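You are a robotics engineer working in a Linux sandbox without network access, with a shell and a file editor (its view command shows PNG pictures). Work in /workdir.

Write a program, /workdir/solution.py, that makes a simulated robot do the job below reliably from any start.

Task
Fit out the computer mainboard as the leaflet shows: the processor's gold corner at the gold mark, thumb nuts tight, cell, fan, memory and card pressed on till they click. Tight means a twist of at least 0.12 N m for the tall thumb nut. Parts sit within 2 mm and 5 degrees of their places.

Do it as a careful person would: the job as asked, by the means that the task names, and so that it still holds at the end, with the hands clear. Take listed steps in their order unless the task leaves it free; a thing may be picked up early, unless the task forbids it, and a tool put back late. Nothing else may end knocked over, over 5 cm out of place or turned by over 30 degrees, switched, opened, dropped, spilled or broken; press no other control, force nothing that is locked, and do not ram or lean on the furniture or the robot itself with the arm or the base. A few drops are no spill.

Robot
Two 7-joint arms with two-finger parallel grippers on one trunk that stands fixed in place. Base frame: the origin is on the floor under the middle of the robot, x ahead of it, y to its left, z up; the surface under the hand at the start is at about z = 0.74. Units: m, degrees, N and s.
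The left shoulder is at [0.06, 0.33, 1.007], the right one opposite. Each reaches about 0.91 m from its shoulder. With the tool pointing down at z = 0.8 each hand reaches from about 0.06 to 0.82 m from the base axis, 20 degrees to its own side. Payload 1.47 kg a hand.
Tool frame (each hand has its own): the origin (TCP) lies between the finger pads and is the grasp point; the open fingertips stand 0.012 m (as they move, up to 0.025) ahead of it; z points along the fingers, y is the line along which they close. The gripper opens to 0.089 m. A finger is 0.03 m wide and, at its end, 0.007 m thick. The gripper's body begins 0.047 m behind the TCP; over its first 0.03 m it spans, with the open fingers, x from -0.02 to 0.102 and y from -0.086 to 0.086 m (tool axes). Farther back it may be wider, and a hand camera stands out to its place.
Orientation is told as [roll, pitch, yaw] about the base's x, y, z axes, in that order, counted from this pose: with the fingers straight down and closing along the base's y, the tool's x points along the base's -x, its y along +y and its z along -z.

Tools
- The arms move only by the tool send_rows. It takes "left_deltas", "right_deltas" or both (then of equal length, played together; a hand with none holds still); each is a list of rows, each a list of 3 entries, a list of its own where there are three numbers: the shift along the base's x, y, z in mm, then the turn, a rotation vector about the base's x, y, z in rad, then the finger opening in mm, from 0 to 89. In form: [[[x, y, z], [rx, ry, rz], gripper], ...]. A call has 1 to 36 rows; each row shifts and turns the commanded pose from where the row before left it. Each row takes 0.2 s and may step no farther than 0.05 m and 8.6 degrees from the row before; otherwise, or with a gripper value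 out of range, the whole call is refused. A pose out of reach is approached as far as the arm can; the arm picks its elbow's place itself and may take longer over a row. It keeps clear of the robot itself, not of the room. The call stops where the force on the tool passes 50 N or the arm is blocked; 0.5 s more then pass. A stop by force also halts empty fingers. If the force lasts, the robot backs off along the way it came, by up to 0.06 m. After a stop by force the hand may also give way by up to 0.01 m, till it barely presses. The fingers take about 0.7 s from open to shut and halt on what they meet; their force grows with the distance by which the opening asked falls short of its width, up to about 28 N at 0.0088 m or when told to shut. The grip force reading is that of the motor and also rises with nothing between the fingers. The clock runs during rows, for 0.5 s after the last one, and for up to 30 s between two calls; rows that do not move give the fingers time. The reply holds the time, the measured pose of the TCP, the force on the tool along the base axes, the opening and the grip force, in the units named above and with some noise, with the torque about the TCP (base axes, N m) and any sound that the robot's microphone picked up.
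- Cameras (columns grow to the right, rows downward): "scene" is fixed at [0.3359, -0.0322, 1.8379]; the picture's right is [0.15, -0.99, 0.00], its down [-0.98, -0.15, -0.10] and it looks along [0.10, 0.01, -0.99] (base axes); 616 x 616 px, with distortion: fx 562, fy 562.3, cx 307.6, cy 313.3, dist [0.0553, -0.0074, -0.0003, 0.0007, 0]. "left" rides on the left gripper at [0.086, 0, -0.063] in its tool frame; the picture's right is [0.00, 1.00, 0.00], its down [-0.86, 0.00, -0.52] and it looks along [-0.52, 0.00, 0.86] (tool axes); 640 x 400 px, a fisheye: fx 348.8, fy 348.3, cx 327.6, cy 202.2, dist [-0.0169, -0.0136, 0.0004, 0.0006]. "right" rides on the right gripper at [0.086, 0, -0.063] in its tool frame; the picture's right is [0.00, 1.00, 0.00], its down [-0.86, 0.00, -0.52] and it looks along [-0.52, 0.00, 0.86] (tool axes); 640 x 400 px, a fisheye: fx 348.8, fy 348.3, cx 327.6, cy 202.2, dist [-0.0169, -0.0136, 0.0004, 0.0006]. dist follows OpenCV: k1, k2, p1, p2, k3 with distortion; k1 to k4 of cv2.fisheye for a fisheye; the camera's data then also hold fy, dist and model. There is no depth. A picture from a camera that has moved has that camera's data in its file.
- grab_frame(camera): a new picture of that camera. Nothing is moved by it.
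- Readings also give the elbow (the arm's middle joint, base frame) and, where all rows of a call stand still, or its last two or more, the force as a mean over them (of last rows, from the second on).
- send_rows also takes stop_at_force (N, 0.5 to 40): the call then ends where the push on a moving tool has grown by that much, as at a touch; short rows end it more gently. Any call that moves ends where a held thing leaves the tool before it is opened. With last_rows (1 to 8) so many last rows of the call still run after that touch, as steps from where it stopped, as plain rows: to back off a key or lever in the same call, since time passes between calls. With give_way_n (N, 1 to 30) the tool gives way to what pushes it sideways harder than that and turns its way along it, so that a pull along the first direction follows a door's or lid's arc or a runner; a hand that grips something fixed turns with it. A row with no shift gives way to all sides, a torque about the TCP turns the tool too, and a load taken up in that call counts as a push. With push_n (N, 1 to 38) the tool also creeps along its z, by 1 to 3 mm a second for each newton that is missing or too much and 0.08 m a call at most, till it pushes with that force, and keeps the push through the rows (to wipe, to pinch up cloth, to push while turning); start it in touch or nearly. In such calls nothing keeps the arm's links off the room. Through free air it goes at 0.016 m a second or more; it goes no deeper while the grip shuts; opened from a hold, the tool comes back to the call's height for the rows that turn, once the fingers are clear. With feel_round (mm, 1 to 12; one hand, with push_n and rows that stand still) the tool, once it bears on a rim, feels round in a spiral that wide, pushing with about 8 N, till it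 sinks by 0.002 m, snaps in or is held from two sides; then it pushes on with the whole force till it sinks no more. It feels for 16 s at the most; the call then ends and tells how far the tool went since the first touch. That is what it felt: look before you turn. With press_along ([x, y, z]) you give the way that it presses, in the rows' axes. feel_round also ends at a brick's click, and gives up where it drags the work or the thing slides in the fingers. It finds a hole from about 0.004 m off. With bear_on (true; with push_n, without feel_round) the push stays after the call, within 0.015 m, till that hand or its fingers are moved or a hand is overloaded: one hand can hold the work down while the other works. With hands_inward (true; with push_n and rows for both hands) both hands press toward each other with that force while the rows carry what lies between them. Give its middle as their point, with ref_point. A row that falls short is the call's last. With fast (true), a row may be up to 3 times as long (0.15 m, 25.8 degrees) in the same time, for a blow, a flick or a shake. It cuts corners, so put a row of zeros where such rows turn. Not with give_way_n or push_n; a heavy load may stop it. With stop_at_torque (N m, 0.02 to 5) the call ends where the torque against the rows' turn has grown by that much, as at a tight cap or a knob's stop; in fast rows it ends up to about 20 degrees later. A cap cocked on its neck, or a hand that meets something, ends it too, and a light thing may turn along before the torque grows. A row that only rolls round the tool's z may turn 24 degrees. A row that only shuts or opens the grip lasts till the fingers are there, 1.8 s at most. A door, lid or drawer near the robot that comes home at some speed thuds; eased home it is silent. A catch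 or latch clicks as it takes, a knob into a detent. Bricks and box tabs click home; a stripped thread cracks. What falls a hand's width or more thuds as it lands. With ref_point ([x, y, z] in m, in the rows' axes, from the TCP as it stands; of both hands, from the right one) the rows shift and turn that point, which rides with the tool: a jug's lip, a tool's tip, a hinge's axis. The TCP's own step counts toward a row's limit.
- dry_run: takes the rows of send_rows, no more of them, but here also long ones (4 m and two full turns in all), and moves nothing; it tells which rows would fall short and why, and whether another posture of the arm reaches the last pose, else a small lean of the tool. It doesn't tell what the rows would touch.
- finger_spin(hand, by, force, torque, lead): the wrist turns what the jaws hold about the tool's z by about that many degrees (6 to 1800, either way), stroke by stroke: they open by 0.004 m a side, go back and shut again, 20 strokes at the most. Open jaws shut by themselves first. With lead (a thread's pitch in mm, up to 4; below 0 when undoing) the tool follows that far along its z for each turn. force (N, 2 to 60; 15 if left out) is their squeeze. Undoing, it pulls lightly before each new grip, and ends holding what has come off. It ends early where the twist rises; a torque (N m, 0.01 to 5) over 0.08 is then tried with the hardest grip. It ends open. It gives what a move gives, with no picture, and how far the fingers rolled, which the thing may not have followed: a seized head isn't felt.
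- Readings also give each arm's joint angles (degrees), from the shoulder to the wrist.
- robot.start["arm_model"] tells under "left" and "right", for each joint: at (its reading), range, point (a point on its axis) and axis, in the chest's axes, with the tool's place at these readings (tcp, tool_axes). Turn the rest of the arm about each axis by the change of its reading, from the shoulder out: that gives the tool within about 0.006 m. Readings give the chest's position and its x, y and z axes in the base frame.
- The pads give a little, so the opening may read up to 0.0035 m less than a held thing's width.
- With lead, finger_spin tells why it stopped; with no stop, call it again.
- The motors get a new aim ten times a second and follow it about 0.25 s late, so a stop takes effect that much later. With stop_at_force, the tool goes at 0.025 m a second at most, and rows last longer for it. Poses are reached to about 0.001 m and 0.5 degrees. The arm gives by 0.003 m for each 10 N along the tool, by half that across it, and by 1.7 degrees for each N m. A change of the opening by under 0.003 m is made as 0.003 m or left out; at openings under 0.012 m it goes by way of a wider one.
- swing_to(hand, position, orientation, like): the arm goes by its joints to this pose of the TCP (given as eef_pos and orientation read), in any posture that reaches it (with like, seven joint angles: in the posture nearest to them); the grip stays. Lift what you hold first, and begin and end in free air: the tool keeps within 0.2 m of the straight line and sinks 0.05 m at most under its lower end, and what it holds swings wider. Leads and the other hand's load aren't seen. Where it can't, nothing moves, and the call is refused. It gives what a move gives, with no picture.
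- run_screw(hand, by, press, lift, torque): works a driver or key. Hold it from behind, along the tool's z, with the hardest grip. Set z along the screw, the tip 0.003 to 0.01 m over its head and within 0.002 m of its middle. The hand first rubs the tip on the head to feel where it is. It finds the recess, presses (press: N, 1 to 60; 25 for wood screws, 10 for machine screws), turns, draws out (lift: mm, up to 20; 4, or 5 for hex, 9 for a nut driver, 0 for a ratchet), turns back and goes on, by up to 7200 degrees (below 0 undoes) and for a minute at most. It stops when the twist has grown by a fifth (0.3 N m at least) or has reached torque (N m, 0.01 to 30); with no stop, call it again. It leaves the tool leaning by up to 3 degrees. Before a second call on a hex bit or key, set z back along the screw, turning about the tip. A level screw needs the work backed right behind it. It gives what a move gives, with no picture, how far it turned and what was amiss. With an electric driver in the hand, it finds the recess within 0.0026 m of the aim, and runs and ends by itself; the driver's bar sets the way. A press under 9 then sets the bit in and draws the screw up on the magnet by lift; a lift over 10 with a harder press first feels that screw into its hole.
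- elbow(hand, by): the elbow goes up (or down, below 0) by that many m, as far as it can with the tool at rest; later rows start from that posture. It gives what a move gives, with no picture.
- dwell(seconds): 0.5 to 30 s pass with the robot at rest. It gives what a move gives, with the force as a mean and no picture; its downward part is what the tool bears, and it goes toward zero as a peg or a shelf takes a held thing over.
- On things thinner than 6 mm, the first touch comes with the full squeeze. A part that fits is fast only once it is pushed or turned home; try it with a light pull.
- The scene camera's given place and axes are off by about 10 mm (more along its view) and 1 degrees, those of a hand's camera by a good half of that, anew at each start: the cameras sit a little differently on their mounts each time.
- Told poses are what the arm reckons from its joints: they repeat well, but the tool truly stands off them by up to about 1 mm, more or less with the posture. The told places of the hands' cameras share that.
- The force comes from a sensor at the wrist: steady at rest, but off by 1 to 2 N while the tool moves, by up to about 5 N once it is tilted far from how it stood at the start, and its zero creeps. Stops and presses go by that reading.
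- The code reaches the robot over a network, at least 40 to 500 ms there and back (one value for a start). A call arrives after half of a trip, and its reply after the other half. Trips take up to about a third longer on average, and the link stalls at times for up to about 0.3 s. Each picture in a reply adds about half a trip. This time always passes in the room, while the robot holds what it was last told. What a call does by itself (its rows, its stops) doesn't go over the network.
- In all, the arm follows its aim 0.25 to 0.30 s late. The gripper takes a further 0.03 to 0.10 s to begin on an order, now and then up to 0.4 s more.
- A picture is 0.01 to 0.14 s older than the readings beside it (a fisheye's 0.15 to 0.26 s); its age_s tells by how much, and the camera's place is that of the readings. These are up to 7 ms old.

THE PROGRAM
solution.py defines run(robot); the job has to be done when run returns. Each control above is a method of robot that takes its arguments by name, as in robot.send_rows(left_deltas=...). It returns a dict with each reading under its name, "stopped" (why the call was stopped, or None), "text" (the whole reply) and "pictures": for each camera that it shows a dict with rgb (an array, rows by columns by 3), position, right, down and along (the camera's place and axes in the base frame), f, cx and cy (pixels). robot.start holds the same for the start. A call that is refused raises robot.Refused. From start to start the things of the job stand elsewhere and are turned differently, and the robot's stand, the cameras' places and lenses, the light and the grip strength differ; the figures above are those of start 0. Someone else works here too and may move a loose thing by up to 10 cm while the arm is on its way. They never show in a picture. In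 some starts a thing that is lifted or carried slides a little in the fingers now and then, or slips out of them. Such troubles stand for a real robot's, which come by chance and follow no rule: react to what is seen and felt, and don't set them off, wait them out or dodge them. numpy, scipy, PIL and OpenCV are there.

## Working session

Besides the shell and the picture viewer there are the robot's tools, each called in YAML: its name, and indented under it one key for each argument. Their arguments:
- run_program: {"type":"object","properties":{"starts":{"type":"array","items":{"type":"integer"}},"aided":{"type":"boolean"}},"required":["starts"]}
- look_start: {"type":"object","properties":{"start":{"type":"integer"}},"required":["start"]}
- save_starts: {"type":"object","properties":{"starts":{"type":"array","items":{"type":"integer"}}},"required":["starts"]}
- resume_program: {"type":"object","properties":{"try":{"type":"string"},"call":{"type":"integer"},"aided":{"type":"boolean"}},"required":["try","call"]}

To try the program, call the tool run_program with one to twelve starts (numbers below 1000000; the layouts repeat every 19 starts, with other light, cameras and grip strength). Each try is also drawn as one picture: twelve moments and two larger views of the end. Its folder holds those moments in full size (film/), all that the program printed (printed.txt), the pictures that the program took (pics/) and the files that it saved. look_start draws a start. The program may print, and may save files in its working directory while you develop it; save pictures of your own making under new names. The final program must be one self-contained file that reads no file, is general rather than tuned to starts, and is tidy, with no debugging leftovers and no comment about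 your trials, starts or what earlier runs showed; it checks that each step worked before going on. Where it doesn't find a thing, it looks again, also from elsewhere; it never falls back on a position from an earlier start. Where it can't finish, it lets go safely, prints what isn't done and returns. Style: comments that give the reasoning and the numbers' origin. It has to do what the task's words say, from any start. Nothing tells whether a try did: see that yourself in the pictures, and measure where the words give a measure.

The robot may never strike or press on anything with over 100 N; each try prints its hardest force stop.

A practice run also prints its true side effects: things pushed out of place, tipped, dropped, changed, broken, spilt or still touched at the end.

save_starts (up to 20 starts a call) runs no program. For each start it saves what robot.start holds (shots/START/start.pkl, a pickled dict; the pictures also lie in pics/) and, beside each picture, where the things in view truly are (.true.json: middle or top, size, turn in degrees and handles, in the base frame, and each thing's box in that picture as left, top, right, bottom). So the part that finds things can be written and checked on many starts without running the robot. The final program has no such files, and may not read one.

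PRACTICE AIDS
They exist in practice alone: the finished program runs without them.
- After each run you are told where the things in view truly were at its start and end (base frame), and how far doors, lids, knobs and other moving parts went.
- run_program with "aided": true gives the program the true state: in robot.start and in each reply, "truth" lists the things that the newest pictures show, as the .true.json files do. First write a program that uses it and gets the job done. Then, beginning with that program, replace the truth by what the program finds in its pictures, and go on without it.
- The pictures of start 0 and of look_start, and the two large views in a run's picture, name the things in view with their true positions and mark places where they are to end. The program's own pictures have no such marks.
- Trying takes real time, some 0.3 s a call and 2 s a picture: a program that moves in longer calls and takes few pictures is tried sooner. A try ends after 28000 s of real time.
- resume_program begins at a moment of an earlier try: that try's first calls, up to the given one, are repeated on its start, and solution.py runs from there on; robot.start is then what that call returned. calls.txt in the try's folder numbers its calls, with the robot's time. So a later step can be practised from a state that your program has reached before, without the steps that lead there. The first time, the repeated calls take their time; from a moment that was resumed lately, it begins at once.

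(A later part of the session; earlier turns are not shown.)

run_program:
  starts: [0,1,2,3,5,6,7,8,10,11,12,13]
  aided: true

```text
start 0: the program ran to its end; ended at 2005 s after 949 calls; force stops 0; side effects: none; picture: runs/022_start0/film.png
truly, at the start (base frame, m): computer mainboard middle [0.629, 0.021, 0.761], turned -88.0 degrees; processor middle [0.56, 0.205, 0.753], turned -90.0 degrees; finned heat sink middle [0.524, -0.182, 0.759], turned 176.0 degrees; nylon spacer middle [0.718, 0.228, 0.75], turned -31.0 degrees; nylon spacer middle [0.618, 0.328, 0.75], turned 126.0 degrees; nylon spacer middle [0.388, 0.355, 0.746], turned 30.0 degrees; nylon spacer middle [0.423, 0.043, 0.746], turned 33.0 degrees; coin cell middle [0.56, 0.29, 0.753], turned -90.0 degrees; tall thumb nut middle [0.711, 0.417, 0.747], turned -5.0 degrees; tall thumb nut middle [0.666, 0.306, 0.752], turned -138.0 degrees; tall thumb nut middle [0.664, 0.257, 0.752], turned -75.0 degrees; tall thumb nut middle [0.77, 0.211, 0.747], turned -8.0 degrees; square fan middle [0.394, -0.282, 0.747], turned 132.0 degrees; memory stick middle [0.679, -0.189, 0.761], turned -83.0 degrees; memory stick middle [0.684, -0.231, 0.761], turned -83.0 degrees; network card middle [0.636, -0.314, 0.752], turned -105.0 degrees
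truly, at the end (base frame, m): computer mainboard middle [0.629, 0.021, 0.761], turned -88.0 degrees; finned heat sink middle [0.661, 0.04, 0.783], turned 92.0 degrees; nylon spacer middle [0.625, 0.0, 0.762], turned -113.0 degrees; nylon spacer middle [0.622, 0.076, 0.762], turned 22.0 degrees; nylon spacer middle [0.697, 0.078, 0.762], turned -62.0 degrees; coin cell middle [0.585, 0.077, 0.759], turned 92.0 degrees; tall thumb nut middle [0.697, 0.079, 0.793], turned 38.0 degrees; tall thumb nut middle [0.622, 0.076, 0.793], turned -159.0 degrees; tall thumb nut middle [0.699, 0.004, 0.793], turned -23.0 degrees; tall thumb nut middle [0.624, 0.001, 0.793], turned -155.0 degrees; square fan middle [0.661, 0.04, 0.805], turned -178.0 degrees; memory stick middle [0.653, -0.031, 0.775], turned -88.0 degrees; memory stick middle [0.654, -0.052, 0.775], turned -88.0 degrees; network card middle [0.557, 0.048, 0.789], turned -88.0 degrees; peg rest middle [0.628, 0.26, 0.748], turned -90.0 degrees; card rest middle [0.688, -0.265, 0.746], turned -84.0 degrees
the spacer is not where it was; trying again

start 1: the program ran to its end; ended at 359 s after 203 calls; force stops 0; side effects: none; picture: runs/022_start1/film.png
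truly, at the start (base frame, m): computer mainboard middle [0.618, -0.035, 0.761], turned -90.0 degrees; processor middle [0.56, 0.155, 0.753], turned -90.0 degrees; finned heat sink middle [0.431, -0.222, 0.759], turned 128.0 degrees; nylon spacer middle [0.453, 0.045, 0.746], turned -147.0 degrees; nylon spacer middle [0.478, 0.338, 0.746], turned -2.0 degrees; nylon spacer middle [0.773, 0.194, 0.746], turned -116.0 degrees; nylon spacer middle [0.468, 0.218, 0.746], turned -69.0 degrees; coin cell middle [0.56, 0.24, 0.753], turned -90.0 degrees; tall thumb nut middle [0.67, 0.281, 0.752], turned 67.0 degrees; tall thumb nut middle [0.706, 0.185, 0.752], turned -69.0 degrees; tall thumb nut middle [0.739, 0.154, 0.75], turned 8.0 degrees; tall thumb nut middle [0.755, 0.077, 0.748], turned -136.0 degrees; square fan middle [0.499, -0.342, 0.747], turned -21.0 degrees; memory stick middle [0.69, -0.194, 0.761], turned -89.0 degrees; memory stick middle [0.69, -0.236, 0.761], turned -89.0 degrees; network card middle [0.645, -0.441, 0.748], turned 170.0 degrees
truly, at the end (base frame, m): computer mainboard middle [0.618, -0.035, 0.761], turned -90.0 degrees; processor middle [0.647, -0.009, 0.764], turned -87.0 degrees; finned heat sink middle [0.431, -0.222, 0.759], turned 128.0 degrees; nylon spacer middle [0.453, 0.045, 0.746], turned -147.0 degrees; nylon spacer middle [0.478, 0.338, 0.746], turned -2.0 degrees; nylon spacer middle [0.773, 0.194, 0.746], turned -116.0 degrees; nylon spacer middle [0.468, 0.218, 0.746], turned -69.0 degrees; coin cell middle [0.56, 0.24, 0.753], turned -90.0 degrees; tall thumb nut middle [0.668, 0.282, 0.751], turned 131.0 degrees; tall thumb nut middle [0.705, 0.184, 0.751], turned -128.0 degrees; tall thumb nut middle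 [0.739, 0.154, 0.75], turned 8.0 degrees; tall thumb nut middle [0.755, 0.077, 0.748], turned -136.0 degrees; square fan middle [0.499, -0.342, 0.747], turned -21.0 degrees; memory stick middle [0.69, -0.194, 0.761], turned -89.0 degrees; memory stick middle [0.69, -0.236, 0.761], turned -89.0 degrees; network card middle [0.645, -0.441, 0.748], turned 170.0 degrees
the processor has slipped out of the fingers; trying again
Stopped, as no processor was found. Not done: 1 x processor, 1 x cell, 4 x spacer, 1 x heat sink, 4 x thumb nut, 1 x fan, 2 x memory stick, 1 x card

start 2: the program ran to its end; ended at 1899 s after 970 calls; force stops 0; side effects: none; picture: runs/022_start2/film.png
truly, at the start (base frame, m): computer mainboard middle [0.683, 0.025, 0.761], turned -96.0 degrees; processor middle [0.61, 0.205, 0.753], turned -90.0 degrees; finned heat sink middle [0.492, -0.107, 0.759], turned -65.0 degrees; nylon spacer middle [0.537, 0.298, 0.746], turned 118.0 degrees; nylon spacer middle [0.707, 0.18, 0.75], turned -42.0 degrees; nylon spacer middle [0.512, 0.179, 0.746], turned 74.0 degrees; nylon spacer middle [0.496, 0.04, 0.746], turned -16.0 degrees; coin cell middle [0.61, 0.29, 0.753], turned -90.0 degrees; tall thumb nut middle [0.719, 0.353, 0.752], turned -178.0 degrees; tall thumb nut middle [0.723, 0.276, 0.752], turned 45.0 degrees; tall thumb nut middle [0.86, 0.257, 0.747], turned -80.0 degrees; tall thumb nut middle [0.751, 0.174, 0.752], turned -19.0 degrees; square fan middle [0.595, -0.421, 0.747], turned 11.0 degrees; memory stick middle [0.739, -0.134, 0.761], turned -92.0 degrees; memory stick middle [0.738, -0.176, 0.761], turned -92.0 degrees; network card middle [0.725, -0.344, 0.75], turned 20.0 degrees
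truly, at the end (base frame, m): computer mainboard middle [0.682, 0.027, 0.761], turned -95.0 degrees; processor middle [0.597, 0.247, 0.746], turned -82.0 degrees; finned heat sink middle [0.715, 0.042, 0.783], turned -95.0 degrees; nylon spacer middle [0.68, 0.083, 0.762], turned 60.0 degrees; nylon spacer middle [0.755, 0.077, 0.762], turned -102.0 degrees; nylon spacer middle [0.674, 0.008, 0.762], turned 107.0 degrees; coin cell middle [0.645, 0.089, 0.759], turned -125.0 degrees; tall thumb nut middle [0.756, 0.076, 0.838], turned -152.0 degrees; tall thumb nut middle [0.681, 0.083, 0.793], turned -148.0 degrees; tall thumb nut middle [0.756, 0.077, 0.793], turned -23.0 degrees; tall thumb nut middle [0.675, 0.008, 0.793], turned -47.0 degrees; square fan middle [0.595, -0.421, 0.747], turned 11.0 degrees; memory stick middle [0.739, -0.134, 0.761], turned -92.0 degrees; memory stick middle [0.738, -0.176, 0.761], turned -92.0 degrees; network card middle [0.725, -0.344, 0.75], turned 20.0 degrees; peg rest middle [0.678, 0.26, 0.748], turned -90.0 degrees
the left arm was stopped: stopped in row 4 (right hand): the held thing left the tool; the commanded pose is now the measured one; trying again
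the thumb nut has slipped out of the fingers; trying again
the left arm has no free way: it found no way there; nothing moved; trying again
the thumb nut is not on its stud; trying again
the left arm has no free way: it found no way there; nothing moved; trying again
the thumb nut does not go in; trying again
the thumb nut lies otherwise than it did; trying again
the thumb nut lies otherwise than it did; trying again
the thumb nut lies otherwise than it did; trying again
the thumb nut lies otherwise than it did; trying again
the thumb nut is not where it was; trying again
Stopped, as the thumb nut is not where it was. Not done: 1 x thumb nut, 1 x fan, 2 x memory stick, 1 x card

start 3: the program ran to its end; ended at 2100 s after 1253 calls; force stops 0; side effects: none; picture: runs/022_start3/film.png
truly, at the start (base frame, m): computer mainboard middle [0.637, 0.009, 0.761], turned -92.0 degrees; processor middle [0.56, 0.205, 0.753], turned -90.0 degrees; finned heat sink middle [0.452, -0.088, 0.759], turned -1.0 degrees; nylon spacer middle [0.437, 0.091, 0.746], turned -61.0 degrees; nylon spacer middle [0.552, 0.389, 0.746], turned -154.0 degrees; nylon spacer middle [0.629, 0.452, 0.746], turned -28.0 degrees; nylon spacer middle [0.449, 0.347, 0.746], turned -154.0 degrees; coin cell middle [0.56, 0.29, 0.753], turned -90.0 degrees; tall thumb nut middle [0.735, 0.396, 0.747], turned -118.0 degrees; tall thumb nut middle [0.794, 0.264, 0.747], turned -84.0 degrees; tall thumb nut middle [0.76, 0.195, 0.747], turned 57.0 degrees; tall thumb nut middle [0.706, 0.156, 0.75], turned -155.0 degrees; square fan middle [0.403, -0.222, 0.747], turned 63.0 degrees; memory stick middle [0.642, -0.188, 0.761], turned -80.0 degrees; memory stick middle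 [0.649, -0.229, 0.761], turned -80.0 degrees; network card middle [0.632, -0.369, 0.751], turned -35.0 degrees
truly, at the end (base frame, m): computer mainboard middle [0.636, 0.009, 0.761], turned -92.0 degrees; processor middle [0.669, 0.025, 0.762], turned -93.0 degrees; finned heat sink middle [0.668, 0.025, 0.783], turned -93.0 degrees; nylon spacer middle [0.632, 0.064, 0.762], turned 172.0 degrees; nylon spacer middle [0.708, 0.061, 0.762], turned -112.0 degrees; nylon spacer middle [0.629, -0.011, 0.762], turned -119.0 degrees; coin cell middle [0.596, 0.069, 0.759], turned -108.0 degrees; tall thumb nut middle [0.704, -0.014, 0.793], turned -80.0 degrees; tall thumb nut middle [0.633, 0.064, 0.793], turned 98.0 degrees; tall thumb nut middle [0.629, -0.01, 0.793], turned 110.0 degrees; tall thumb nut middle [0.708, 0.061, 0.793], turned 64.0 degrees; square fan middle [0.668, 0.025, 0.805], turned -3.0 degrees; memory stick middle [0.655, -0.052, 0.774], turned -92.0 degrees; memory stick middle [0.41, 0.001, 0.743], turned -75.0 degrees; network card middle [0.632, -0.369, 0.751], turned -35.0 degrees; peg rest middle [0.628, 0.26, 0.748], turned -90.0 degrees
the spacer is not where it was; trying again
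the thumb nut lies otherwise than it did; trying again
the memory stick does not go in; trying again
the memory stick lies otherwise than it did; trying again
the memory stick is not where it was; trying again
the memory stick is not where it was; trying again
Stopped, as no memory stick was found. Not done: 1 x memory stick, 1 x card

start 5: the program ran to its end; ended at 127 s after 76 calls; force stops 0; side effects: none; picture: runs/022_start5/film.png
truly, at the start (base frame, m): computer mainboard middle [0.583, 0.095, 0.761], turned 86.0 degrees; processor middle [0.56, 0.305, 0.753], turned -90.0 degrees; finned heat sink middle [0.38, -0.037, 0.759], turned -39.0 degrees; nylon spacer middle [0.497, 0.242, 0.746], turned 135.0 degrees; nylon spacer middle [0.592, 0.455, 0.75], turned -160.0 degrees; nylon spacer middle [0.494, 0.392, 0.746], turned -54.0 degrees; nylon spacer middle [0.396, 0.262, 0.746], turned 52.0 degrees; coin cell middle [0.56, 0.39, 0.753], turned -90.0 degrees; tall thumb nut middle [0.821, 0.373, 0.747], turned 72.0 degrees; tall thumb nut middle [0.743, 0.324, 0.749], turned 149.0 degrees; tall thumb nut middle [0.663, 0.306, 0.752], turned 54.0 degrees; tall thumb nut middle [0.753, 0.202, 0.748], turned -47.0 degrees; square fan middle [0.494, -0.227, 0.747], turned -58.0 degrees; memory stick middle [0.656, -0.062, 0.761], turned -89.0 degrees; memory stick middle [0.657, -0.104, 0.761], turned -89.0 degrees; network card middle [0.738, -0.22, 0.751], turned 16.0 degrees
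truly, at the end (base frame, m): computer mainboard middle [0.583, 0.095, 0.761], turned 86.0 degrees; processor middle [0.56, 0.305, 0.753], turned -90.0 degrees; finned heat sink middle [0.38, -0.037, 0.759], turned -39.0 degrees; nylon spacer middle [0.497, 0.242, 0.746], turned 135.0 degrees; nylon spacer middle [0.592, 0.455, 0.75], turned -160.0 degrees; nylon spacer middle [0.494, 0.392, 0.746], turned -54.0 degrees; nylon spacer middle [0.396, 0.262, 0.746], turned 52.0 degrees; coin cell middle [0.56, 0.39, 0.753], turned -90.0 degrees; tall thumb nut middle [0.821, 0.373, 0.747], turned 72.0 degrees; tall thumb nut middle [0.743, 0.324, 0.749], turned 149.0 degrees; tall thumb nut middle [0.663, 0.306, 0.752], turned 54.0 degrees; tall thumb nut middle [0.753, 0.202, 0.748], turned -47.0 degrees; square fan middle [0.494, -0.227, 0.747], turned -58.0 degrees; memory stick middle [0.656, -0.062, 0.761], turned -89.0 degrees; memory stick middle [0.657, -0.104, 0.761], turned -89.0 degrees; network card middle [0.738, -0.22, 0.751], turned 16.0 degrees
Stopped, as the right arm was stopped: stopped (right hand): the arm was blocked; the commanded pose is now the measured one. Not done: 1 x processor, 1 x cell, 4 x spacer, 1 x heat sink, 4 x thumb nut, 1 x fan, 2 x memory stick, 1 x card

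start 6: the program ran to its end; ended at 128 s after 76 calls; force stops 0; side effects: none; picture: runs/022_start6/film.png
truly, at the start (base frame, m): computer mainboard middle [0.602, 0.101, 0.761], turned -91.0 degrees; processor middle [0.56, 0.305, 0.753], turned -90.0 degrees; finned heat sink middle [0.447, -0.115, 0.759], turned 37.0 degrees; nylon spacer middle [0.737, 0.145, 0.746], turned 132.0 degrees; nylon spacer middle [0.467, 0.198, 0.746], turned 7.0 degrees; nylon spacer middle [0.762, 0.405, 0.746], turned -24.0 degrees; nylon spacer middle [0.749, 0.079, 0.746], turned -25.0 degrees; coin cell middle [0.56, 0.39, 0.753], turned -90.0 degrees; tall thumb nut middle [0.707, 0.525, 0.747], turned 3.0 degrees; tall thumb nut middle [0.705, 0.446, 0.752], turned -89.0 degrees; tall thumb nut middle [0.658, 0.323, 0.752], turned -73.0 degrees; tall thumb nut middle [0.718, 0.306, 0.751], turned 2.0 degrees; square fan middle [0.572, -0.317, 0.747], turned -42.0 degrees; memory stick middle [0.648, -0.079, 0.761], turned -91.0 degrees; memory stick middle [0.647, -0.121, 0.761], turned -91.0 degrees; network card middle [0.664, -0.214, 0.752], turned -91.0 degrees
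truly, at the end (base frame, m): computer mainboard middle [0.602, 0.101, 0.761], turned -91.0 degrees; processor middle [0.56, 0.305, 0.753], turned -90.0 degrees; finned heat sink middle [0.447, -0.115, 0.759], turned 37.0 degrees; nylon spacer middle [0.737, 0.145, 0.746], turned 132.0 degrees; nylon spacer middle [0.467, 0.198, 0.746], turned 7.0 degrees; nylon spacer middle [0.762, 0.405, 0.746], turned -24.0 degrees; nylon spacer middle [0.749, 0.079, 0.746], turned -25.0 degrees; coin cell middle [0.56, 0.39, 0.753], turned -90.0 degrees; tall thumb nut middle [0.707, 0.525, 0.747], turned 3.0 degrees; tall thumb nut middle [0.705, 0.446, 0.752], turned -89.0 degrees; tall thumb nut middle [0.658, 0.323, 0.752], turned -73.0 degrees; tall thumb nut middle [0.718, 0.306, 0.751], turned 2.0 degrees; square fan middle [0.572, -0.317, 0.747], turned -42.0 degrees; memory stick middle [0.648, -0.079, 0.761], turned -91.0 degrees; memory stick middle [0.647, -0.121, 0.761], turned -91.0 degrees; network card middle [0.664, -0.214, 0.752], turned -91.0 degrees
Stopped, as the right arm was stopped: stopped (right hand): the arm was blocked; the commanded pose is now the measured one. Not done: 1 x processor, 1 x cell, 4 x spacer, 1 x heat sink, 4 x thumb nut, 1 x fan, 2 x memory stick, 1 x card

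start 7: the program ran to its end; ended at 1769 s after 977 calls; force stops 0; side effects: none; picture: runs/022_start7/film.png
truly, at the start (base frame, m): computer mainboard middle [0.638, 0.003, 0.761], turned -84.0 degrees; processor middle [0.61, 0.205, 0.753], turned -90.0 degrees; finned heat sink middle [0.531, -0.218, 0.759], turned -87.0 degrees; nylon spacer middle [0.483, 0.157, 0.746], turned 26.0 degrees; nylon spacer middle [0.692, 0.333, 0.75], turned -157.0 degrees; nylon spacer middle [0.505, 0.261, 0.746], turned -119.0 degrees; nylon spacer middle [0.464, -0.042, 0.746], turned 53.0 degrees; coin cell middle [0.61, 0.29, 0.753], turned -90.0 degrees; tall thumb nut middle [0.594, 0.393, 0.747], turned 115.0 degrees; tall thumb nut middle [0.782, 0.267, 0.749], turned 127.0 degrees; tall thumb nut middle [0.731, 0.203, 0.752], turned -92.0 degrees; tall thumb nut middle [0.779, 0.163, 0.749], turned 164.0 degrees; square fan middle [0.408, -0.23, 0.747], turned 51.0 degrees; memory stick middle [0.733, -0.155, 0.761], turned -90.0 degrees; memory stick middle [0.733, -0.197, 0.761], turned -90.0 degrees; network card middle [0.758, -0.288, 0.752], turned -97.0 degrees
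truly, at the end (base frame, m): computer mainboard middle [0.638, 0.003, 0.761], turned -84.0 degrees; finned heat sink middle [0.668, 0.024, 0.783], turned -85.0 degrees; nylon spacer middle [0.634, -0.017, 0.762], turned -67.0 degrees; nylon spacer middle [0.702, 0.065, 0.762], turned 119.0 degrees; nylon spacer middle [0.628, 0.058, 0.762], turned -151.0 degrees; coin cell middle [0.591, 0.057, 0.759], turned -144.0 degrees; tall thumb nut middle [0.635, -0.017, 0.793], turned 177.0 degrees; tall thumb nut middle [0.627, 0.058, 0.793], turned -151.0 degrees; tall thumb nut middle [0.702, 0.065, 0.793], turned -140.0 degrees; tall thumb nut middle [0.709, -0.01, 0.793], turned -47.0 degrees; square fan middle [0.668, 0.024, 0.805], turned 95.0 degrees; memory stick middle [0.665, -0.049, 0.775], turned -85.0 degrees; memory stick middle [0.667, -0.067, 0.774], turned -85.0 degrees; network card middle [0.564, 0.026, 0.789], turned -84.0 degrees; peg rest middle [0.678, 0.26, 0.748], turned -90.0 degrees
the thumb nut lies otherwise than it did; trying again
the thumb nut lies otherwise than it did; trying again
the fingers did not get hold of the fan; trying again

start 8: the program ran to its end; ended at 1892 s after 1032 calls; force stops 0; side effects: none; picture: runs/022_start8/film.png
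truly, at the start (base frame, m): computer mainboard middle [0.645, 0.071, 0.761], turned -86.0 degrees; processor middle [0.552, 0.291, 0.753], turned -102.0 degrees; finned heat sink middle [0.338, -0.119, 0.759], turned 112.0 degrees; nylon spacer middle [0.44, 0.133, 0.746], turned 163.0 degrees; nylon spacer middle [0.688, 0.301, 0.75], turned -132.0 degrees; nylon spacer middle [0.808, 0.375, 0.746], turned -93.0 degrees; nylon spacer middle [0.506, 0.122, 0.746], turned -69.0 degrees; coin cell middle [0.569, 0.374, 0.753], turned -102.0 degrees; tall thumb nut middle [0.683, 0.439, 0.75], turned 72.0 degrees; tall thumb nut middle [0.672, 0.335, 0.752], turned -107.0 degrees; tall thumb nut middle [0.633, 0.306, 0.755], turned -11.0 degrees; tall thumb nut middle [0.701, 0.256, 0.752], turned -107.0 degrees; square fan middle [0.5, -0.204, 0.747], turned -52.0 degrees; memory stick middle [0.65, -0.134, 0.761], turned -84.0 degrees; memory stick middle [0.654, -0.176, 0.761], turned -84.0 degrees; network card middle [0.635, -0.299, 0.748], turned -167.0 degrees
truly, at the end (base frame, m): computer mainboard middle [0.645, 0.072, 0.761], turned -86.0 degrees; finned heat sink middle [0.675, 0.092, 0.783], turned 94.0 degrees; nylon spacer middle [0.641, 0.051, 0.762], turned 46.0 degrees; nylon spacer middle [0.715, 0.057, 0.762], turned 171.0 degrees; nylon spacer middle [0.635, 0.127, 0.762], turned -2.0 degrees; coin cell middle [0.599, 0.127, 0.759], turned -111.0 degrees; tall thumb nut middle [0.716, 0.057, 0.793], turned 27.0 degrees; tall thumb nut middle [0.641, 0.052, 0.793], turned 5.0 degrees; tall thumb nut middle [0.635, 0.127, 0.793], turned 176.0 degrees; tall thumb nut middle [0.71, 0.132, 0.793], turned 130.0 degrees; square fan middle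 [0.675, 0.092, 0.805], turned 94.0 degrees; memory stick middle [0.671, 0.019, 0.774], turned -86.0 degrees; memory stick middle [0.672, 0.0, 0.775], turned -86.0 degrees; network card middle [0.571, 0.096, 0.789], turned -86.0 degrees; peg rest middle [0.63, 0.331, 0.748], turned -102.0 degrees; card rest middle [0.657, -0.208, 0.746], turned -84.0 degrees
the spacer is not where it was; trying again
the heat sink has slipped out of the fingers; trying again
the thumb nut has slipped out of the fingers; trying again
the thumb nut lies otherwise than it did; trying again
the thumb nut lies otherwise than it did; trying again
the thumb nut lies otherwise than it did; trying again
the thumb nut lies otherwise than it did; trying again

start 10: the program ran to its end; ended at 531 s after 321 calls; force stops 0; side effects: none; picture: runs/022_start10/film.png
truly, at the start (base frame, m): computer mainboard middle [0.666, 0.055, 0.761], turned -85.0 degrees; processor middle [0.51, 0.248, 0.753], turned -85.0 degrees; finned heat sink middle [0.563, -0.178, 0.759], turned -101.0 degrees; nylon spacer middle [0.654, 0.253, 0.75], turned -141.0 degrees; nylon spacer middle [0.477, 0.386, 0.75], turned -132.0 degrees; nylon spacer middle [0.52, 0.154, 0.746], turned 99.0 degrees; nylon spacer middle [0.763, 0.382, 0.746], turned -70.0 degrees; coin cell middle [0.503, 0.333, 0.753], turned -85.0 degrees; tall thumb nut middle [0.819, 0.35, 0.748], turned 65.0 degrees; tall thumb nut middle [0.643, 0.366, 0.752], turned -8.0 degrees; tall thumb nut middle [0.69, 0.299, 0.749], turned -135.0 degrees; tall thumb nut middle [0.68, 0.22, 0.75], turned -71.0 degrees; square fan middle [0.504, -0.347, 0.747], turned -127.0 degrees; memory stick middle [0.733, -0.105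, 0.761], turned -90.0 degrees; memory stick middle [0.733, -0.147, 0.761], turned -90.0 degrees; network card middle [0.766, -0.261, 0.752], turned -118.0 degrees
truly, at the end (base frame, m): computer mainboard middle [0.666, 0.055, 0.761], turned -85.0 degrees; processor middle [0.696, 0.076, 0.762], turned -85.0 degrees; finned heat sink middle [0.563, -0.178, 0.759], turned -101.0 degrees; nylon spacer middle [0.654, 0.253, 0.75], turned -141.0 degrees; nylon spacer middle [0.73, 0.116, 0.762], turned -169.0 degrees; nylon spacer middle [0.663, 0.035, 0.762], turned 154.0 degrees; nylon spacer middle [0.656, 0.109, 0.762], turned -168.0 degrees; coin cell middle [0.619, 0.109, 0.759], turned -48.0 degrees; tall thumb nut middle [0.819, 0.35, 0.748], turned 65.0 degrees; tall thumb nut middle [0.643, 0.368, 0.751], turned 57.0 degrees; tall thumb nut middle [0.69, 0.299, 0.749], turned -41.0 degrees; tall thumb nut middle [0.683, 0.221, 0.75], turned -11.0 degrees; square fan middle [0.504, -0.347, 0.747], turned -127.0 degrees; memory stick middle [0.733, -0.105, 0.761], turned -90.0 degrees; memory stick middle [0.733, -0.147, 0.761], turned -90.0 degrees; network card middle [0.766, -0.261, 0.752], turned -118.0 degrees
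Stopped, as the spacer lies where neither hand can take it. Not done: 1 x spacer, 1 x heat sink, 4 x thumb nut, 1 x fan, 2 x memory stick, 1 x card

start 11: the program ran to its end; ended at 1519 s after 879 calls; force stops 0; side effects: none; picture: runs/022_start11/film.png
truly, at the start (base frame, m): computer mainboard middle [0.618, 0.015, 0.761], turned -90.0 degrees; processor middle [0.56, 0.205, 0.753], turned -90.0 degrees; finned heat sink middle [0.429, -0.093, 0.759], turned -154.0 degrees; nylon spacer middle [0.446, 0.132, 0.746], turned -149.0 degrees; nylon spacer middle [0.472, 0.071, 0.746], turned -99.0 degrees; nylon spacer middle [0.705, 0.345, 0.75], turned 127.0 degrees; nylon spacer middle [0.763, 0.071, 0.746], turned -134.0 degrees; coin cell middle [0.56, 0.29, 0.753], turned -90.0 degrees; tall thumb nut middle [0.771, 0.333, 0.748], turned -174.0 degrees; tall thumb nut middle [0.696, 0.284, 0.766], turned 90.0 degrees; tall thumb nut middle [0.808, 0.274, 0.748], turned -113.0 degrees; tall thumb nut middle [0.762, 0.12, 0.747], turned -113.0 degrees; square fan middle [0.447, -0.282, 0.747], turned -68.0 degrees; memory stick middle [0.613, -0.154, 0.761], turned -70.0 degrees; memory stick middle [0.627, -0.194, 0.761], turned -70.0 degrees; network card middle [0.69, -0.293, 0.752], turned -47.0 degrees
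truly, at the end (base frame, m): computer mainboard middle [0.618, 0.015, 0.761], turned -90.0 degrees; finned heat sink middle [0.649, 0.033, 0.783], turned 90.0 degrees; nylon spacer middle [0.612, -0.005, 0.762], turned -65.0 degrees; nylon spacer middle [0.688, 0.07, 0.762], turned -22.0 degrees; nylon spacer middle [0.612, 0.071, 0.762], turned 3.0 degrees; coin cell middle [0.576, 0.073, 0.759], turned -165.0 degrees; tall thumb nut middle [0.612, -0.004, 0.793], turned 90.0 degrees; tall thumb nut middle [0.687, 0.071, 0.793], turned -26.0 degrees; tall thumb nut middle [0.687, -0.004, 0.793], turned 27.0 degrees; tall thumb nut middle [0.612, 0.071, 0.793], turned 143.0 degrees; square fan middle [0.649, 0.033, 0.805], turned 90.0 degrees; memory stick middle [0.64, -0.058, 0.774], turned -90.0 degrees; memory stick middle [0.64, -0.039, 0.774], turned -90.0 degrees; network card middle [0.546, 0.045, 0.789], turned -90.0 degrees; peg rest middle [0.628, 0.26, 0.748], turned -90.0 degrees; card rest middle [0.638, -0.225, 0.746], turned -70.0 degrees
the left arm has no free way: it found no way there; nothing moved; trying again

start 12: the program ran to its end; ended at 1551 s after 864 calls; force stops 0; side effects: none; picture: runs/022_start12/film.png
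truly, at the start (base frame, m): computer mainboard middle [0.582, 0.005, 0.761], turned -93.0 degrees; processor middle [0.542, 0.24, 0.753], turned -95.0 degrees; finned heat sink middle [0.469, -0.189, 0.759], turned -27.0 degrees; nylon spacer middle [0.579, 0.359, 0.75], turned 61.0 degrees; nylon spacer middle [0.47, 0.185, 0.746], turned -65.0 degrees; nylon spacer middle [0.517, 0.324, 0.75], turned -24.0 degrees; nylon spacer middle [0.437, 0.129, 0.746], turned 172.0 degrees; coin cell middle [0.549, 0.325, 0.753], turned -95.0 degrees; tall thumb nut middle [0.687, 0.415, 0.747], turned -131.0 degrees; tall thumb nut middle [0.771, 0.294, 0.747], turned 75.0 degrees; tall thumb nut middle [0.684, 0.207, 0.752], turned 60.0 degrees; tall thumb nut middle [0.73, 0.087, 0.747], turned 126.0 degrees; square fan middle [0.383, -0.385, 0.747], turned 49.0 degrees; memory stick middle [0.643, -0.159, 0.761], turned -87.0 degrees; memory stick middle [0.645, -0.201, 0.761], turned -87.0 degrees; network card middle [0.71, -0.343, 0.75], turned 157.0 degrees
truly, at the end (base frame, m): computer mainboard middle [0.581, 0.005, 0.761], turned -93.0 degrees; finned heat sink middle [0.615, 0.021, 0.783], turned -93.0 degrees; nylon spacer middle [0.575, -0.015, 0.762], turned -77.0 degrees; nylon spacer middle [0.654, 0.056, 0.762], turned -108.0 degrees; nylon spacer middle [0.579, 0.061, 0.762], turned 73.0 degrees; coin cell middle [0.542, 0.065, 0.759], turned -70.0 degrees; tall thumb nut middle [0.575, -0.015, 0.793], turned 33.0 degrees; tall thumb nut middle [0.649, -0.019, 0.793], turned -179.0 degrees; tall thumb nut middle [0.653, 0.056, 0.793], turned -148.0 degrees; tall thumb nut middle [0.579, 0.06, 0.793], turned -58.0 degrees; square fan middle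 [0.615, 0.021, 0.805], turned 87.0 degrees; memory stick middle [0.599, -0.069, 0.775], turned -93.0 degrees; memory stick middle [0.6, -0.051, 0.774], turned -93.0 degrees; network card middle [0.511, 0.038, 0.789], turned -93.0 degrees; peg rest middle [0.614, 0.289, 0.748], turned -95.0 degrees; card rest middle [0.647, -0.234, 0.746], turned -87.0 degrees
the thumb nut lies otherwise than it did; trying again

start 13: the program ran to its end; ended at 2575 s after 1249 calls; force stops 0; side effects: none; picture: runs/022_start13/film.png
truly, at the start (base frame, m): computer mainboard middle [0.615, 0.02, 0.761], turned -91.0 degrees; processor middle [0.481, 0.206, 0.753], turned -94.0 degrees; finned heat sink middle [0.337, -0.046, 0.759], turned -108.0 degrees; nylon spacer middle [0.719, 0.427, 0.746], turned 156.0 degrees; nylon spacer middle [0.656, 0.391, 0.746], turned -92.0 degrees; nylon spacer middle [0.758, 0.037, 0.746], turned -120.0 degrees; nylon spacer middle [0.691, 0.192, 0.746], turned -27.0 degrees; coin cell middle [0.488, 0.291, 0.753], turned -94.0 degrees; tall thumb nut middle [0.775, 0.326, 0.747], turned 93.0 degrees; tall thumb nut middle [0.564, 0.297, 0.752], turned -175.0 degrees; tall thumb nut middle [0.647, 0.214, 0.752], turned -98.0 degrees; tall thumb nut middle [0.592, 0.174, 0.752], turned 163.0 degrees; square fan middle [0.462, -0.303, 0.747], turned -73.0 degrees; memory stick middle [0.679, -0.176, 0.761], turned -99.0 degrees; memory stick middle [0.672, -0.217, 0.761], turned -99.0 degrees; network card middle [0.734, -0.334, 0.752], turned -88.0 degrees
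truly, at the end (base frame, m): computer mainboard middle [0.615, 0.02, 0.761], turned -91.0 degrees; processor middle [0.647, 0.037, 0.762], turned -92.0 degrees; finned heat sink middle [0.647, 0.038, 0.783], turned -91.0 degrees; nylon spacer middle [0.61, 0.075, 0.762], turned 121.0 degrees; nylon spacer middle [0.686, 0.074, 0.762], turned -146.0 degrees; nylon spacer middle [0.609, 0.001, 0.762], turned 3.0 degrees; coin cell middle [0.574, 0.079, 0.759], turned -117.0 degrees; tall thumb nut middle [0.611, 0.076, 0.793], turned 111.0 degrees; tall thumb nut middle [0.684, 0.0, 0.793], turned 123.0 degrees; tall thumb nut middle [0.609, 0.001, 0.793], turned -116.0 degrees; tall thumb nut middle [0.686, 0.074, 0.793], turned 115.0 degrees; square fan middle [0.647, 0.038, 0.805], turned 89.0 degrees; memory stick middle [0.409, 0.0, 0.743], turned 72.0 degrees; memory stick middle [0.636, -0.036, 0.774], turned -91.0 degrees; network card middle [0.734, -0.334, 0.752], turned -88.0 degrees; peg rest middle [0.553, 0.256, 0.748], turned -94.0 degrees
the right arm has no free way: it found no way there; nothing moved; trying again
the memory stick does not go in; trying again
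the fingers did not get hold of the memory stick; trying again
the memory stick is not where it was; trying again
the memory stick is not where it was; trying again
Stopped, as no memory stick was found. Not done: 1 x memory stick, 1 x card
```

```bash
cd /workdir; for s in 0 1 2 3 5 6 7 8 10 11 12 13; do echo -n "$s "; G='@ END' ./lg 22_$s; done; NOQ='s/xxxx//' W=260 ./lg 22_5 | tail -12; NOQ='s/xxxx//' W=260 ./lg 22_6 | tail -8;  NOQ='s/xxxx//' G='^#(6[89]|7[0-9]|8[01]) ' W=200 ./lg 22_0
```

```text
0 @ END left: {} calls 949 2964 s wall,66 s cpu 227 MB
1 @ END left: {'processor': 1,'cell': 1,'spacer': 4,'heat sink': 1,'thumb nut': 4,'fan': 1,'memory stick': 2,'card': 1} calls 203 530 s wall,47 s cpu 195 MB
2 @ END left: {'thumb nut': 1,'fan': 1,'memory stick': 2,'card': 1} calls 970 2772 s wall,97 s cpu 214 MB
3 @ END left: {'memory stick': 1,'card': 1} calls 1253 3672 s wall,79 s cpu 214 MB
5 @ END left: {'processor': 1,'cell': 1,'spacer': 4,'heat sink': 1,'thumb nut': 4,'fan': 1,'memory stick': 2,'card': 1} calls 76 166 s wall,2 s cpu 179 MB
6 @ END left: {'processor': 1,'cell': 1,'spacer': 4,'heat sink': 1,'thumb nut': 4,'fan': 1,'memory stick': 2,'card': 1} calls 76 170 s wall,3 s cpu 179 MB
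7 @ END left: {} calls 977 2702 s wall,89 s cpu 213 MB
8 @ END left: {} calls 1032 2935 s wall,142 s cpu 216 MB
10 @ END left: {'spacer': 1,'heat sink': 1,'thumb nut': 4,'fan': 1,'memory stick': 2,'card': 1} calls 321 759 s wall,53 s cpu 235 MB
11 @ END left: {} calls 879 2318 s wall,77 s cpu 240 MB
12 @ END left: {} calls 864 2333 s wall,65 s cpu 208 MB
13 @ END left: {'memory stick': 1,'card': 1} calls 1249 4066 s wall,88 s cpu 233 MB
#64 L 3 [0. 0. 0.] g20.0 -> [329.7,380.0,980.3] [-0.1,0.2,179.8] F [0.2,0.0,0.1] T [0.0,0.03,0.0] o20.1 0.1 q [-10,-41,0,150,0,71,-10] 
#65 R swing -> [709.2,-269.8,902.8] [-0.3,30.8,179.7] F [-0.3,0.5,-0.2] T [-0.07,-0.07,-0.04] o0.0 19.5 q [5,22,0,111,-10,16,14] 
#66 R 3 [0. 0. 0.] g20.0 -> [708.9,-270.0,902.6] [-0.3,30.9,179.7] F [-0.1,0.3,-0.3] T [-0.04,-0.04,-0.03] o20.1 0.1 q [5,22,0,112,-10,16,14] 
#68 R swing -> [538.7,-220.3,902.4] [0.2,31.0,180.0] F [0.0,0.1,-0.1] T [-0.02,-0.01,-0.02] o20.1 0.0 q [12,-4,-1,145,-34,10,43] 
#69 R 3 [0. 0. 0.] g20.0 -> [538.7,-220.3,902.5] [0.2,31.0,180.0] F [0.1,0.1,-0.2] T [-0.02,-0.01,-0.01] o20.1 0.1 q [12,-4,-1,145,-34,10,43] 
#71 R swing -> [378.5,-259.9,901.9] [0.2,31.1,180.0] F [0.1,-0.1,0.3] T [0.01,0.04,0.0] o20.1 0.0 q [12,-44,1,177,-20,18,31] 
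#72 R 3 [0. 0. 0.] g20.0 -> [379.0,-260.0,902.1] [0.2,31.0,-180.0] F [0.1,0.3,0.0] T [-0.04,0.0,-0.03] o20.1 0.0 q [12,-44,1,176,-20,18,31] 
#74 R swing -> [374.1,-238.4,900.8] [0.0,30.0,179.9] F [-0.1,0.2,0.0] T [-0.03,-0.02,-0.02] o20.1 0.1 q [16,-42,2,175,-23,20,37] ['the right forearm leant on something,up to 20 N','stopped (right hand): the arm was blocked'] 
@ PRINT Stopped,as the right arm was stopped: stopped (right hand): the arm was blocked; the commanded pose is now the measured one. Not done: 1 x processor,1 x cell,4 x spacer,1 x heat sink,4 x thumb nut,1 x fan,2 x memory stick,1 x card
#75 R swing -> [330.5,-320.0,980.4] [0.0,0.3,180.0] F [-0.1,0.7,-0.3] T [-0.1,-0.01,-0.01] o20.1 0.1 q [2,-42,0,150,0,72,2] 
#76 R 3 [0. 0. 0.] g20.0 -> [330.4,-319.8,980.2] [0.0,0.1,180.0] F [0.0,0.6,-0.4] T [-0.1,-0.01,-0.01] o20.1 0.1 q [2,-42,0,150,0,72,2] 
@ END left: {'processor': 1,'cell': 1,'spacer': 4,'heat sink': 1,'thumb nut': 4,'fan': 1,'memory stick': 2,'card': 1} calls 76 166 s wall,2 s cpu 179 MB
#69 R 3 [0. 0. 0.] g20.0 -> [538.4,-219.8,901.9] [0.1,30.8,-179.8] F [-0.5,-0.5,0.2] T [0.07,-0.05,0.03] o20.0 0.1 q [11,-4,0,145,-33,10,42] 
#71 R swing -> [377.5,-259.9,901.2] [0.1,31.2,179.8] F [-0.6,-0.3,0.2] T [0.04,-0.06,0.01] o20.0 0.0 q [12,-44,1,177,-21,18,32] 
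#72 R 3 [0. 0. 0.] g20.0 -> [378.3,-259.6,901.5] [0.1,31.1,179.8] F [-0.5,-0.2,0.4] T [0.03,-0.04,0.0] o20.0 0.1 q [12,-44,1,177,-21,18,32] 
#74 R swing -> [374.4,-235.8,901.2] [-0.4,29.7,179.7] F [-0.1,-0.2,0.4] T [0.03,0.0,0.0] o20.0 0.0 q [17,-42,2,175,-22,20,37] ['the right forearm leant on something,up to 15 N','stopped (right hand): the arm was blocked'] 
@ PRINT Stopped,as the right arm was stopped: stopped (right hand): the arm was blocked; the commanded pose is now the measured one. Not done: 1 x processor,1 x cell,4 x spacer,1 x heat sink,4 x thumb nut,1 x fan,2 x memory stick,1 x card
#75 R swing -> [330.0,-320.0,980.1] [0.1,0.3,-179.9] F [-0.1,0.1,0.0] T [-0.01,-0.02,0.0] o20.0 0.1 q [2,-42,0,150,0,72,2] ['the right forearm leant on something,up to 4 N'] 
#76 R 3 [0. 0. 0.] g20.0 -> [329.9,-320.0,980.0] [0.2,0.2,-179.9] F [-0.1,-0.1,0.3] T [0.02,-0.02,0.0] o20.0 0.1 q [2,-42,0,150,0,72,2] 
@ END left: {'processor': 1,'cell': 1,'spacer': 4,'heat sink': 1,'thumb nut': 4,'fan': 1,'memory stick': 2,'card': 1} calls 76 170 s wall,3 s cpu 179 MB
#68 R swing -> [538.3,-219.6,901.5] [0.0,31.2,-180.0] F [0.6,0.2,-0.4] T [-0.03,0.05,-0.02] o20.1 0.0 q [12,-4,-1,145,-35,10,44] 
#69 R 3 [0. 0. 0.] g20.0 -> [538.3,-219.8,901.5] [0.0,31.1,-179.9] F [0.5,0.1,-0.5] T [-0.02,0.03,-0.01] o20.1 0.0 q [12,-4,-1,145,-35,10,44] 
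#71 R swing -> [378.0,-260.2,901.6] [0.0,31.3,-179.9] F [0.2,-0.3,-0.6] T [0.04,0.0,0.02] o20.1 0.2 q [12,-44,1,177,-20,18,31] 
#72 R 3 [0. 0. 0.] g20.0 -> [378.4,-260.0,901.4] [0.1,31.1,-179.9] F [0.4,0.1,-0.5] T [-0.01,0.03,-0.01] o20.1 0.0 q [12,-44,1,177,-20,18,31] 
#74 R swing -> [298.5,-60.1,901.4] [0.0,30.9,180.0] F [0.6,-0.2,-0.7] T [0.01,0.04,0.01] o20.1 0.1 q [57,-25,2,159,-44,38,92] 
#75 R 3 [0. 0. 0.] g20.0 -> [298.7,-60.1,901.7] [0.0,30.9,-180.0] F [0.2,0.0,-0.4] T [-0.01,0.01,0.0] o20.1 0.1 q [57,-25,2,159,-44,38,92] 
#77 R swing -> [330.0,-319.9,980.2] [0.1,0.1,-179.8] F [0.1,0.0,-0.2] T [-0.01,0.03,0.0] o20.1 0.0 q [2,-42,0,150,0,72,2] 
#78 R 3 [0. 0. 0.] g20.0 -> [330.0,-319.7,980.0] [0.1,0.0,-179.8] F [0.2,0.1,-0.2] T [-0.01,0.04,0.0] o20.1 0.0 q [2,-42,0,150,0,72,2] 
#79 L swing -> [559.0,166.1,848.2] [0.0,0.1,179.9] F [-0.3,0.0,-0.1] T [0.02,-0.04,0.0] o20.1 0.0 q [18,19,1,114,0,48,18] 
#80 L 3 [0. 0. 0.] g34.2 -> [559.1,164.9,848.4] [0.0,0.1,179.8] F [-0.1,0.0,0.2] T [0.02,-0.01,0.0] o33.9 0.0 q [18,19,1,114,0,48,18] 
```

```bash
cd /workdir && for s in 1 2 8; do echo "== $s"; grep -B9 -A0 'slipped out\|held thing left' runs/022_start$s/log.txt | sed -e 's/ q \[[^]]*\]//; s/, /,/g; s/send_ //' | cut -c1-230; done
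```

```text
== 1
#84 t=179 L 3 rows [  0.1  -0.9 -10. ] 0deg g34.2  -> [559.8,154.3,813.4] [0.0,-0.1,90.2] F [-0.2,0.3,0.3] T [-0.05,-0.03,0.0] o33.9 0.1  (1.2s)
#85 t=182 L 12 rows [  0.2   0.9 -27.4] 0deg g34.2 {'stop_at_force': 5} -> [560.5,155.2,785.9] [-0.1,0.2,89.8] F [-0.1,0.3,0.4] T [-0.04,-0.01,0.0] o33.9 0.1  (2.2s)
#86 t=186 L 18 rows [-0.5 -0.  -9.4] 0deg g34.2 {'stop_at_force': 3} -> [560.1,155.3,777.1] [-0.1,0.2,90.3] F [0.8,0.0,1.5] T [-0.01,0.03,0.0] o33.9 0.5  (2.7s)
#87 t=188 L 3 rows [0 0 0] 0deg g20.2  -> [560.2,155.2,777.5] [-0.1,0.1,90.3] F [-0.8,0.3,3.3] T [0.01,-0.01,0.0] o30.0 22.1  (1.7s)
@ hold True 30.0 of 30.2 [ 0.   0.  -0.5]
#88 t=190 L 6 rows [ 0.  0. 20.] 0deg g20.2  -> [560.2,155.7,796.2] [-0.2,0.2,90.3] F [-0.2,0.1,-0.1] T [-0.01,-0.02,-0.01] o30.0 22.9  (2.2s)
#89 t=191 L 3 rows [ 0.  0. 25.] 0deg g20.2  -> [560.2,155.9,821.7] [-0.1,0.2,90.3] F [0.0,0.2,-0.2] T [-0.02,0.0,0.0] o30.0 23.5  (1.5s)
@ insert
#90 t=193 L 3 rows [ 0.2  0.6 14.3] 0deg g20.2  -> [560.4,155.5,835.9] [-0.2,0.2,90.3] F [-0.2,0.2,-0.3] T [-0.02,-0.03,0.0] o30.0 22.9  (1.2s)
#91 t=195 L swing   -> [647.6,-10.9,836.4] [0.1,0.0,90.3] F [-0.3,0.0,0.1] T [-0.01,-0.02,-0.01] o20.1 0.1 ['stopped (left hand): the held thing left the tool'] (2.1s)
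@ PRINT the processor has slipped out of the fingers; trying again
== 2
#283 t=537 R 4 rows [  0.1  32.8 -37.7] 0deg g26.2  -> [419.2,-44.6,882.7] [-0.1,-41.3,90.2] F [-0.2,0.6,-0.4] T [-0.03,0.03,-0.09] o25.9 0.1  (2.3s)
#284 pic right
@ load [ 0.   0.   0.1  0.   0.3 -0.   0.1 -0.  -0.1] 4/4 4/9 foot [  38.4 -260.1   57.8]  TRUE-mid [ 0.1 -0.4 -0.3] tilt 40 yaw 65.0
#285 t=538 R 3 rows [ 0.7  6.7 -7.6] 0deg g26.2  -> [420.6,-37.8,875.5] [-0.2,-41.3,89.7] F [-0.1,0.5,-0.1] T [-0.04,0.05,-0.08] o25.9 0.1  (1.9s)
#286 t=542 R 16 rows [ -0.7  13.1 -15.4] 0deg g26.2 {'stop_at_force': 5} -> [420.2,-25.3,859.9] [-0.2,-41.3,90.1] F [-0.1,0.6,-0.3] T [-0.03,0.05,-0.07] o25.9 0.1  (5.6s)
#287 t=544 R 3 rows [0 0 0] 0deg g7.7  -> [420.4,-25.3,860.0] [-0.3,-41.3,90.1] F [0.5,0.6,-0.3] T [-0.02,0.06,-0.07] o17.5 23.8  (2.1s)
@ hold True 17.5 of 17.7 [-0.5  0.   0.3]
@ release [  38.4 -260.1   57.8] yaw 6.0 tilt 41.4
#288 t=546 L 3 rows [0 0 0] 0deg g25.8  -> [419.9,22.4,838.1] [0.0,-41.3,-90.2] F [-0.3,0.3,-1.0] T [-0.13,-0.01,0.04] o25.9 0.1  (2.0s)
#289 t=547 L 6 rows [ 0.  19.8 22.5] 0deg g25.8  -> [420.1,41.9,859.2] [0.1,-41.3,-90.2] F [-0.3,0.6,-0.7] T [-0.13,0.01,0.03] o25.9 0.0 ['stopped in row 4 (right hand): the held thing left the tool'] (1.4s)
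@ PRINT the left arm was stopped: stopped in row 4 (right hand): the held thing left the tool; the commanded pose is now the measured one; trying again
@ put_down
#290 t=549 R 6 rows [  0.6  -1.  126.2] 0deg g7.7  -> [421.1,-26.6,986.6] [-0.5,-41.4,90.1] F [-0.2,0.8,-0.5] T [-0.03,0.04,-0.09] o8.1 0.0  (1.5s)
@ PRINT the thumb nut has slipped out of the fingers; trying again
== 8
@ examine heat sink [ 337.9 -118.9  740.4] yaw 111.6 tilt 0.2 share 0.84 ev 262 rest 0 TRUE-mid [ 0.1 -0.2 -0.9] tilt 0 yaw 112.0 moved [-0.  -0.2  0.4]
#264 t=456 L 3 rows [ 0.2 -0.5 -9.5] 0deg g69.5  -> [337.0,-115.4,815.7] [0.0,8.3,111.3] F [-0.1,0.8,0.3] T [-0.11,0.0,-0.01] o69.6 0.0  (1.3s)
#265 t=459 L 12 rows [ -0.3  -0.4 -27.3] 0deg g69.5 {'stop_at_force': 5} -> [337.4,-115.7,788.7] [0.0,8.2,111.9] F [-0.1,0.3,0.4] T [-0.04,0.0,0.01] o69.6 0.1  (2.6s)
#266 t=462 L 16 rows [-0.7 -0.1 -8.3] 0deg g69.5 {'stop_at_force': 3} -> [335.8,-115.8,779.7] [0.0,8.2,111.4] F [-0.1,0.6,0.2] T [-0.08,0.0,0.0] o69.6 0.2  (3.2s)
#267 t=464 L 3 rows [0 0 0] 0deg g45.5  -> [336.1,-115.8,780.0] [0.0,8.2,111.4] F [0.8,0.5,1.1] T [-0.01,-0.01,-0.01] o56.0 27.3  (1.6s)
@ hold True 56.0 of 55.5 [ 0.3  0.  -0.3]
#268 t=466 L 6 rows [ 0.  0. 20.] 0deg g45.5  -> [336.1,-115.6,800.0] [0.0,8.2,111.4] F [-0.2,0.7,-1.9] T [-0.09,-0.01,0.0] o56.0 27.6  (2.1s)
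#269 t=467 L 3 rows [ 0.  0. 25.] 0deg g45.5  -> [335.8,-115.9,825.4] [0.0,8.2,111.4] F [0.0,0.5,-1.6] T [-0.07,0.02,0.0] o56.0 27.8  (1.6s)
@ insert
#270 t=469 L swing   -> [545.5,-30.9,838.0] [-0.8,6.0,103.7] F [3.6,7.2,0.7] T [-0.62,0.29,-0.05] o45.5 0.2 ['stopped (left hand): the held thing left the tool'] (1.7s)
@ PRINT the heat sink has slipped out of the fingers; trying again
--
#341 pic left
#342 t=583 L 4 rows [ 38.4 -11.3 -25.1] 0deg g21.8  -> [671.1,325.6,818.3] [0.1,-6.3,73.6] F [-0.4,0.7,0.3] T [-0.12,-0.05,-0.01] o22.0 0.0  (1.0s)
#343 pic left
@ examine thumb nut [664.3 314.6 749.8] yaw 70.6 tilt 84.2 share 0.73 ev 62 rest 0 TRUE-mid [-0.4 -0.1 -0.1] tilt 83 yaw -171.0 moved [-3.4  1.9 -0.9]
#344 t=585 L 3 rows [ -3.    2.2 -10.5] 1deg g21.8  -> [668.2,328.0,808.5] [0.3,-5.8,74.1] F [-0.5,0.4,0.3] T [-0.06,-0.07,0.0] o22.0 0.1  (1.0s)
#345 t=588 L 12 rows [ -0.1  -0.2 -27.7] 0deg g21.8 {'stop_at_force': 5} -> [668.1,328.4,780.5] [0.3,-5.8,74.1] F [-0.3,1.0,0.4] T [-0.14,-0.04,0.01] o22.0 0.1  (2.1s)
#346 t=592 L 18 rows [-0.  -0.6 -9.2] 0deg g21.8 {'stop_at_force': 3} -> [668.6,328.1,771.0] [0.2,-5.8,74.1] F [-0.4,0.7,0.2] T [-0.1,-0.06,0.0] o22.0 0.0  (3.7s)
#347 t=593 L 3 rows [0 0 0] 0deg g0.0  -> [668.4,328.4,770.8] [-0.2,-5.8,74.1] F [-1.0,1.4,2.5] T [-0.04,-0.04,0.01] o9.6 27.9  (1.5s)
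@ hold True 9.6 of 9.8 [ 0.4  0.  -2. ]
#348 t=595 L 6 rows [ 0.  0. 20.] 0deg g0.0  -> [668.2,328.2,790.8] [-0.3,-5.7,74.1] F [-0.6,0.6,0.4] T [-0.09,-0.08,-0.01] o0.0 21.6 ['stopped in row 6 (left hand): the held thing left the tool'] (1.9s)
@ PRINT the thumb nut has slipped out of the fingers; trying again
```

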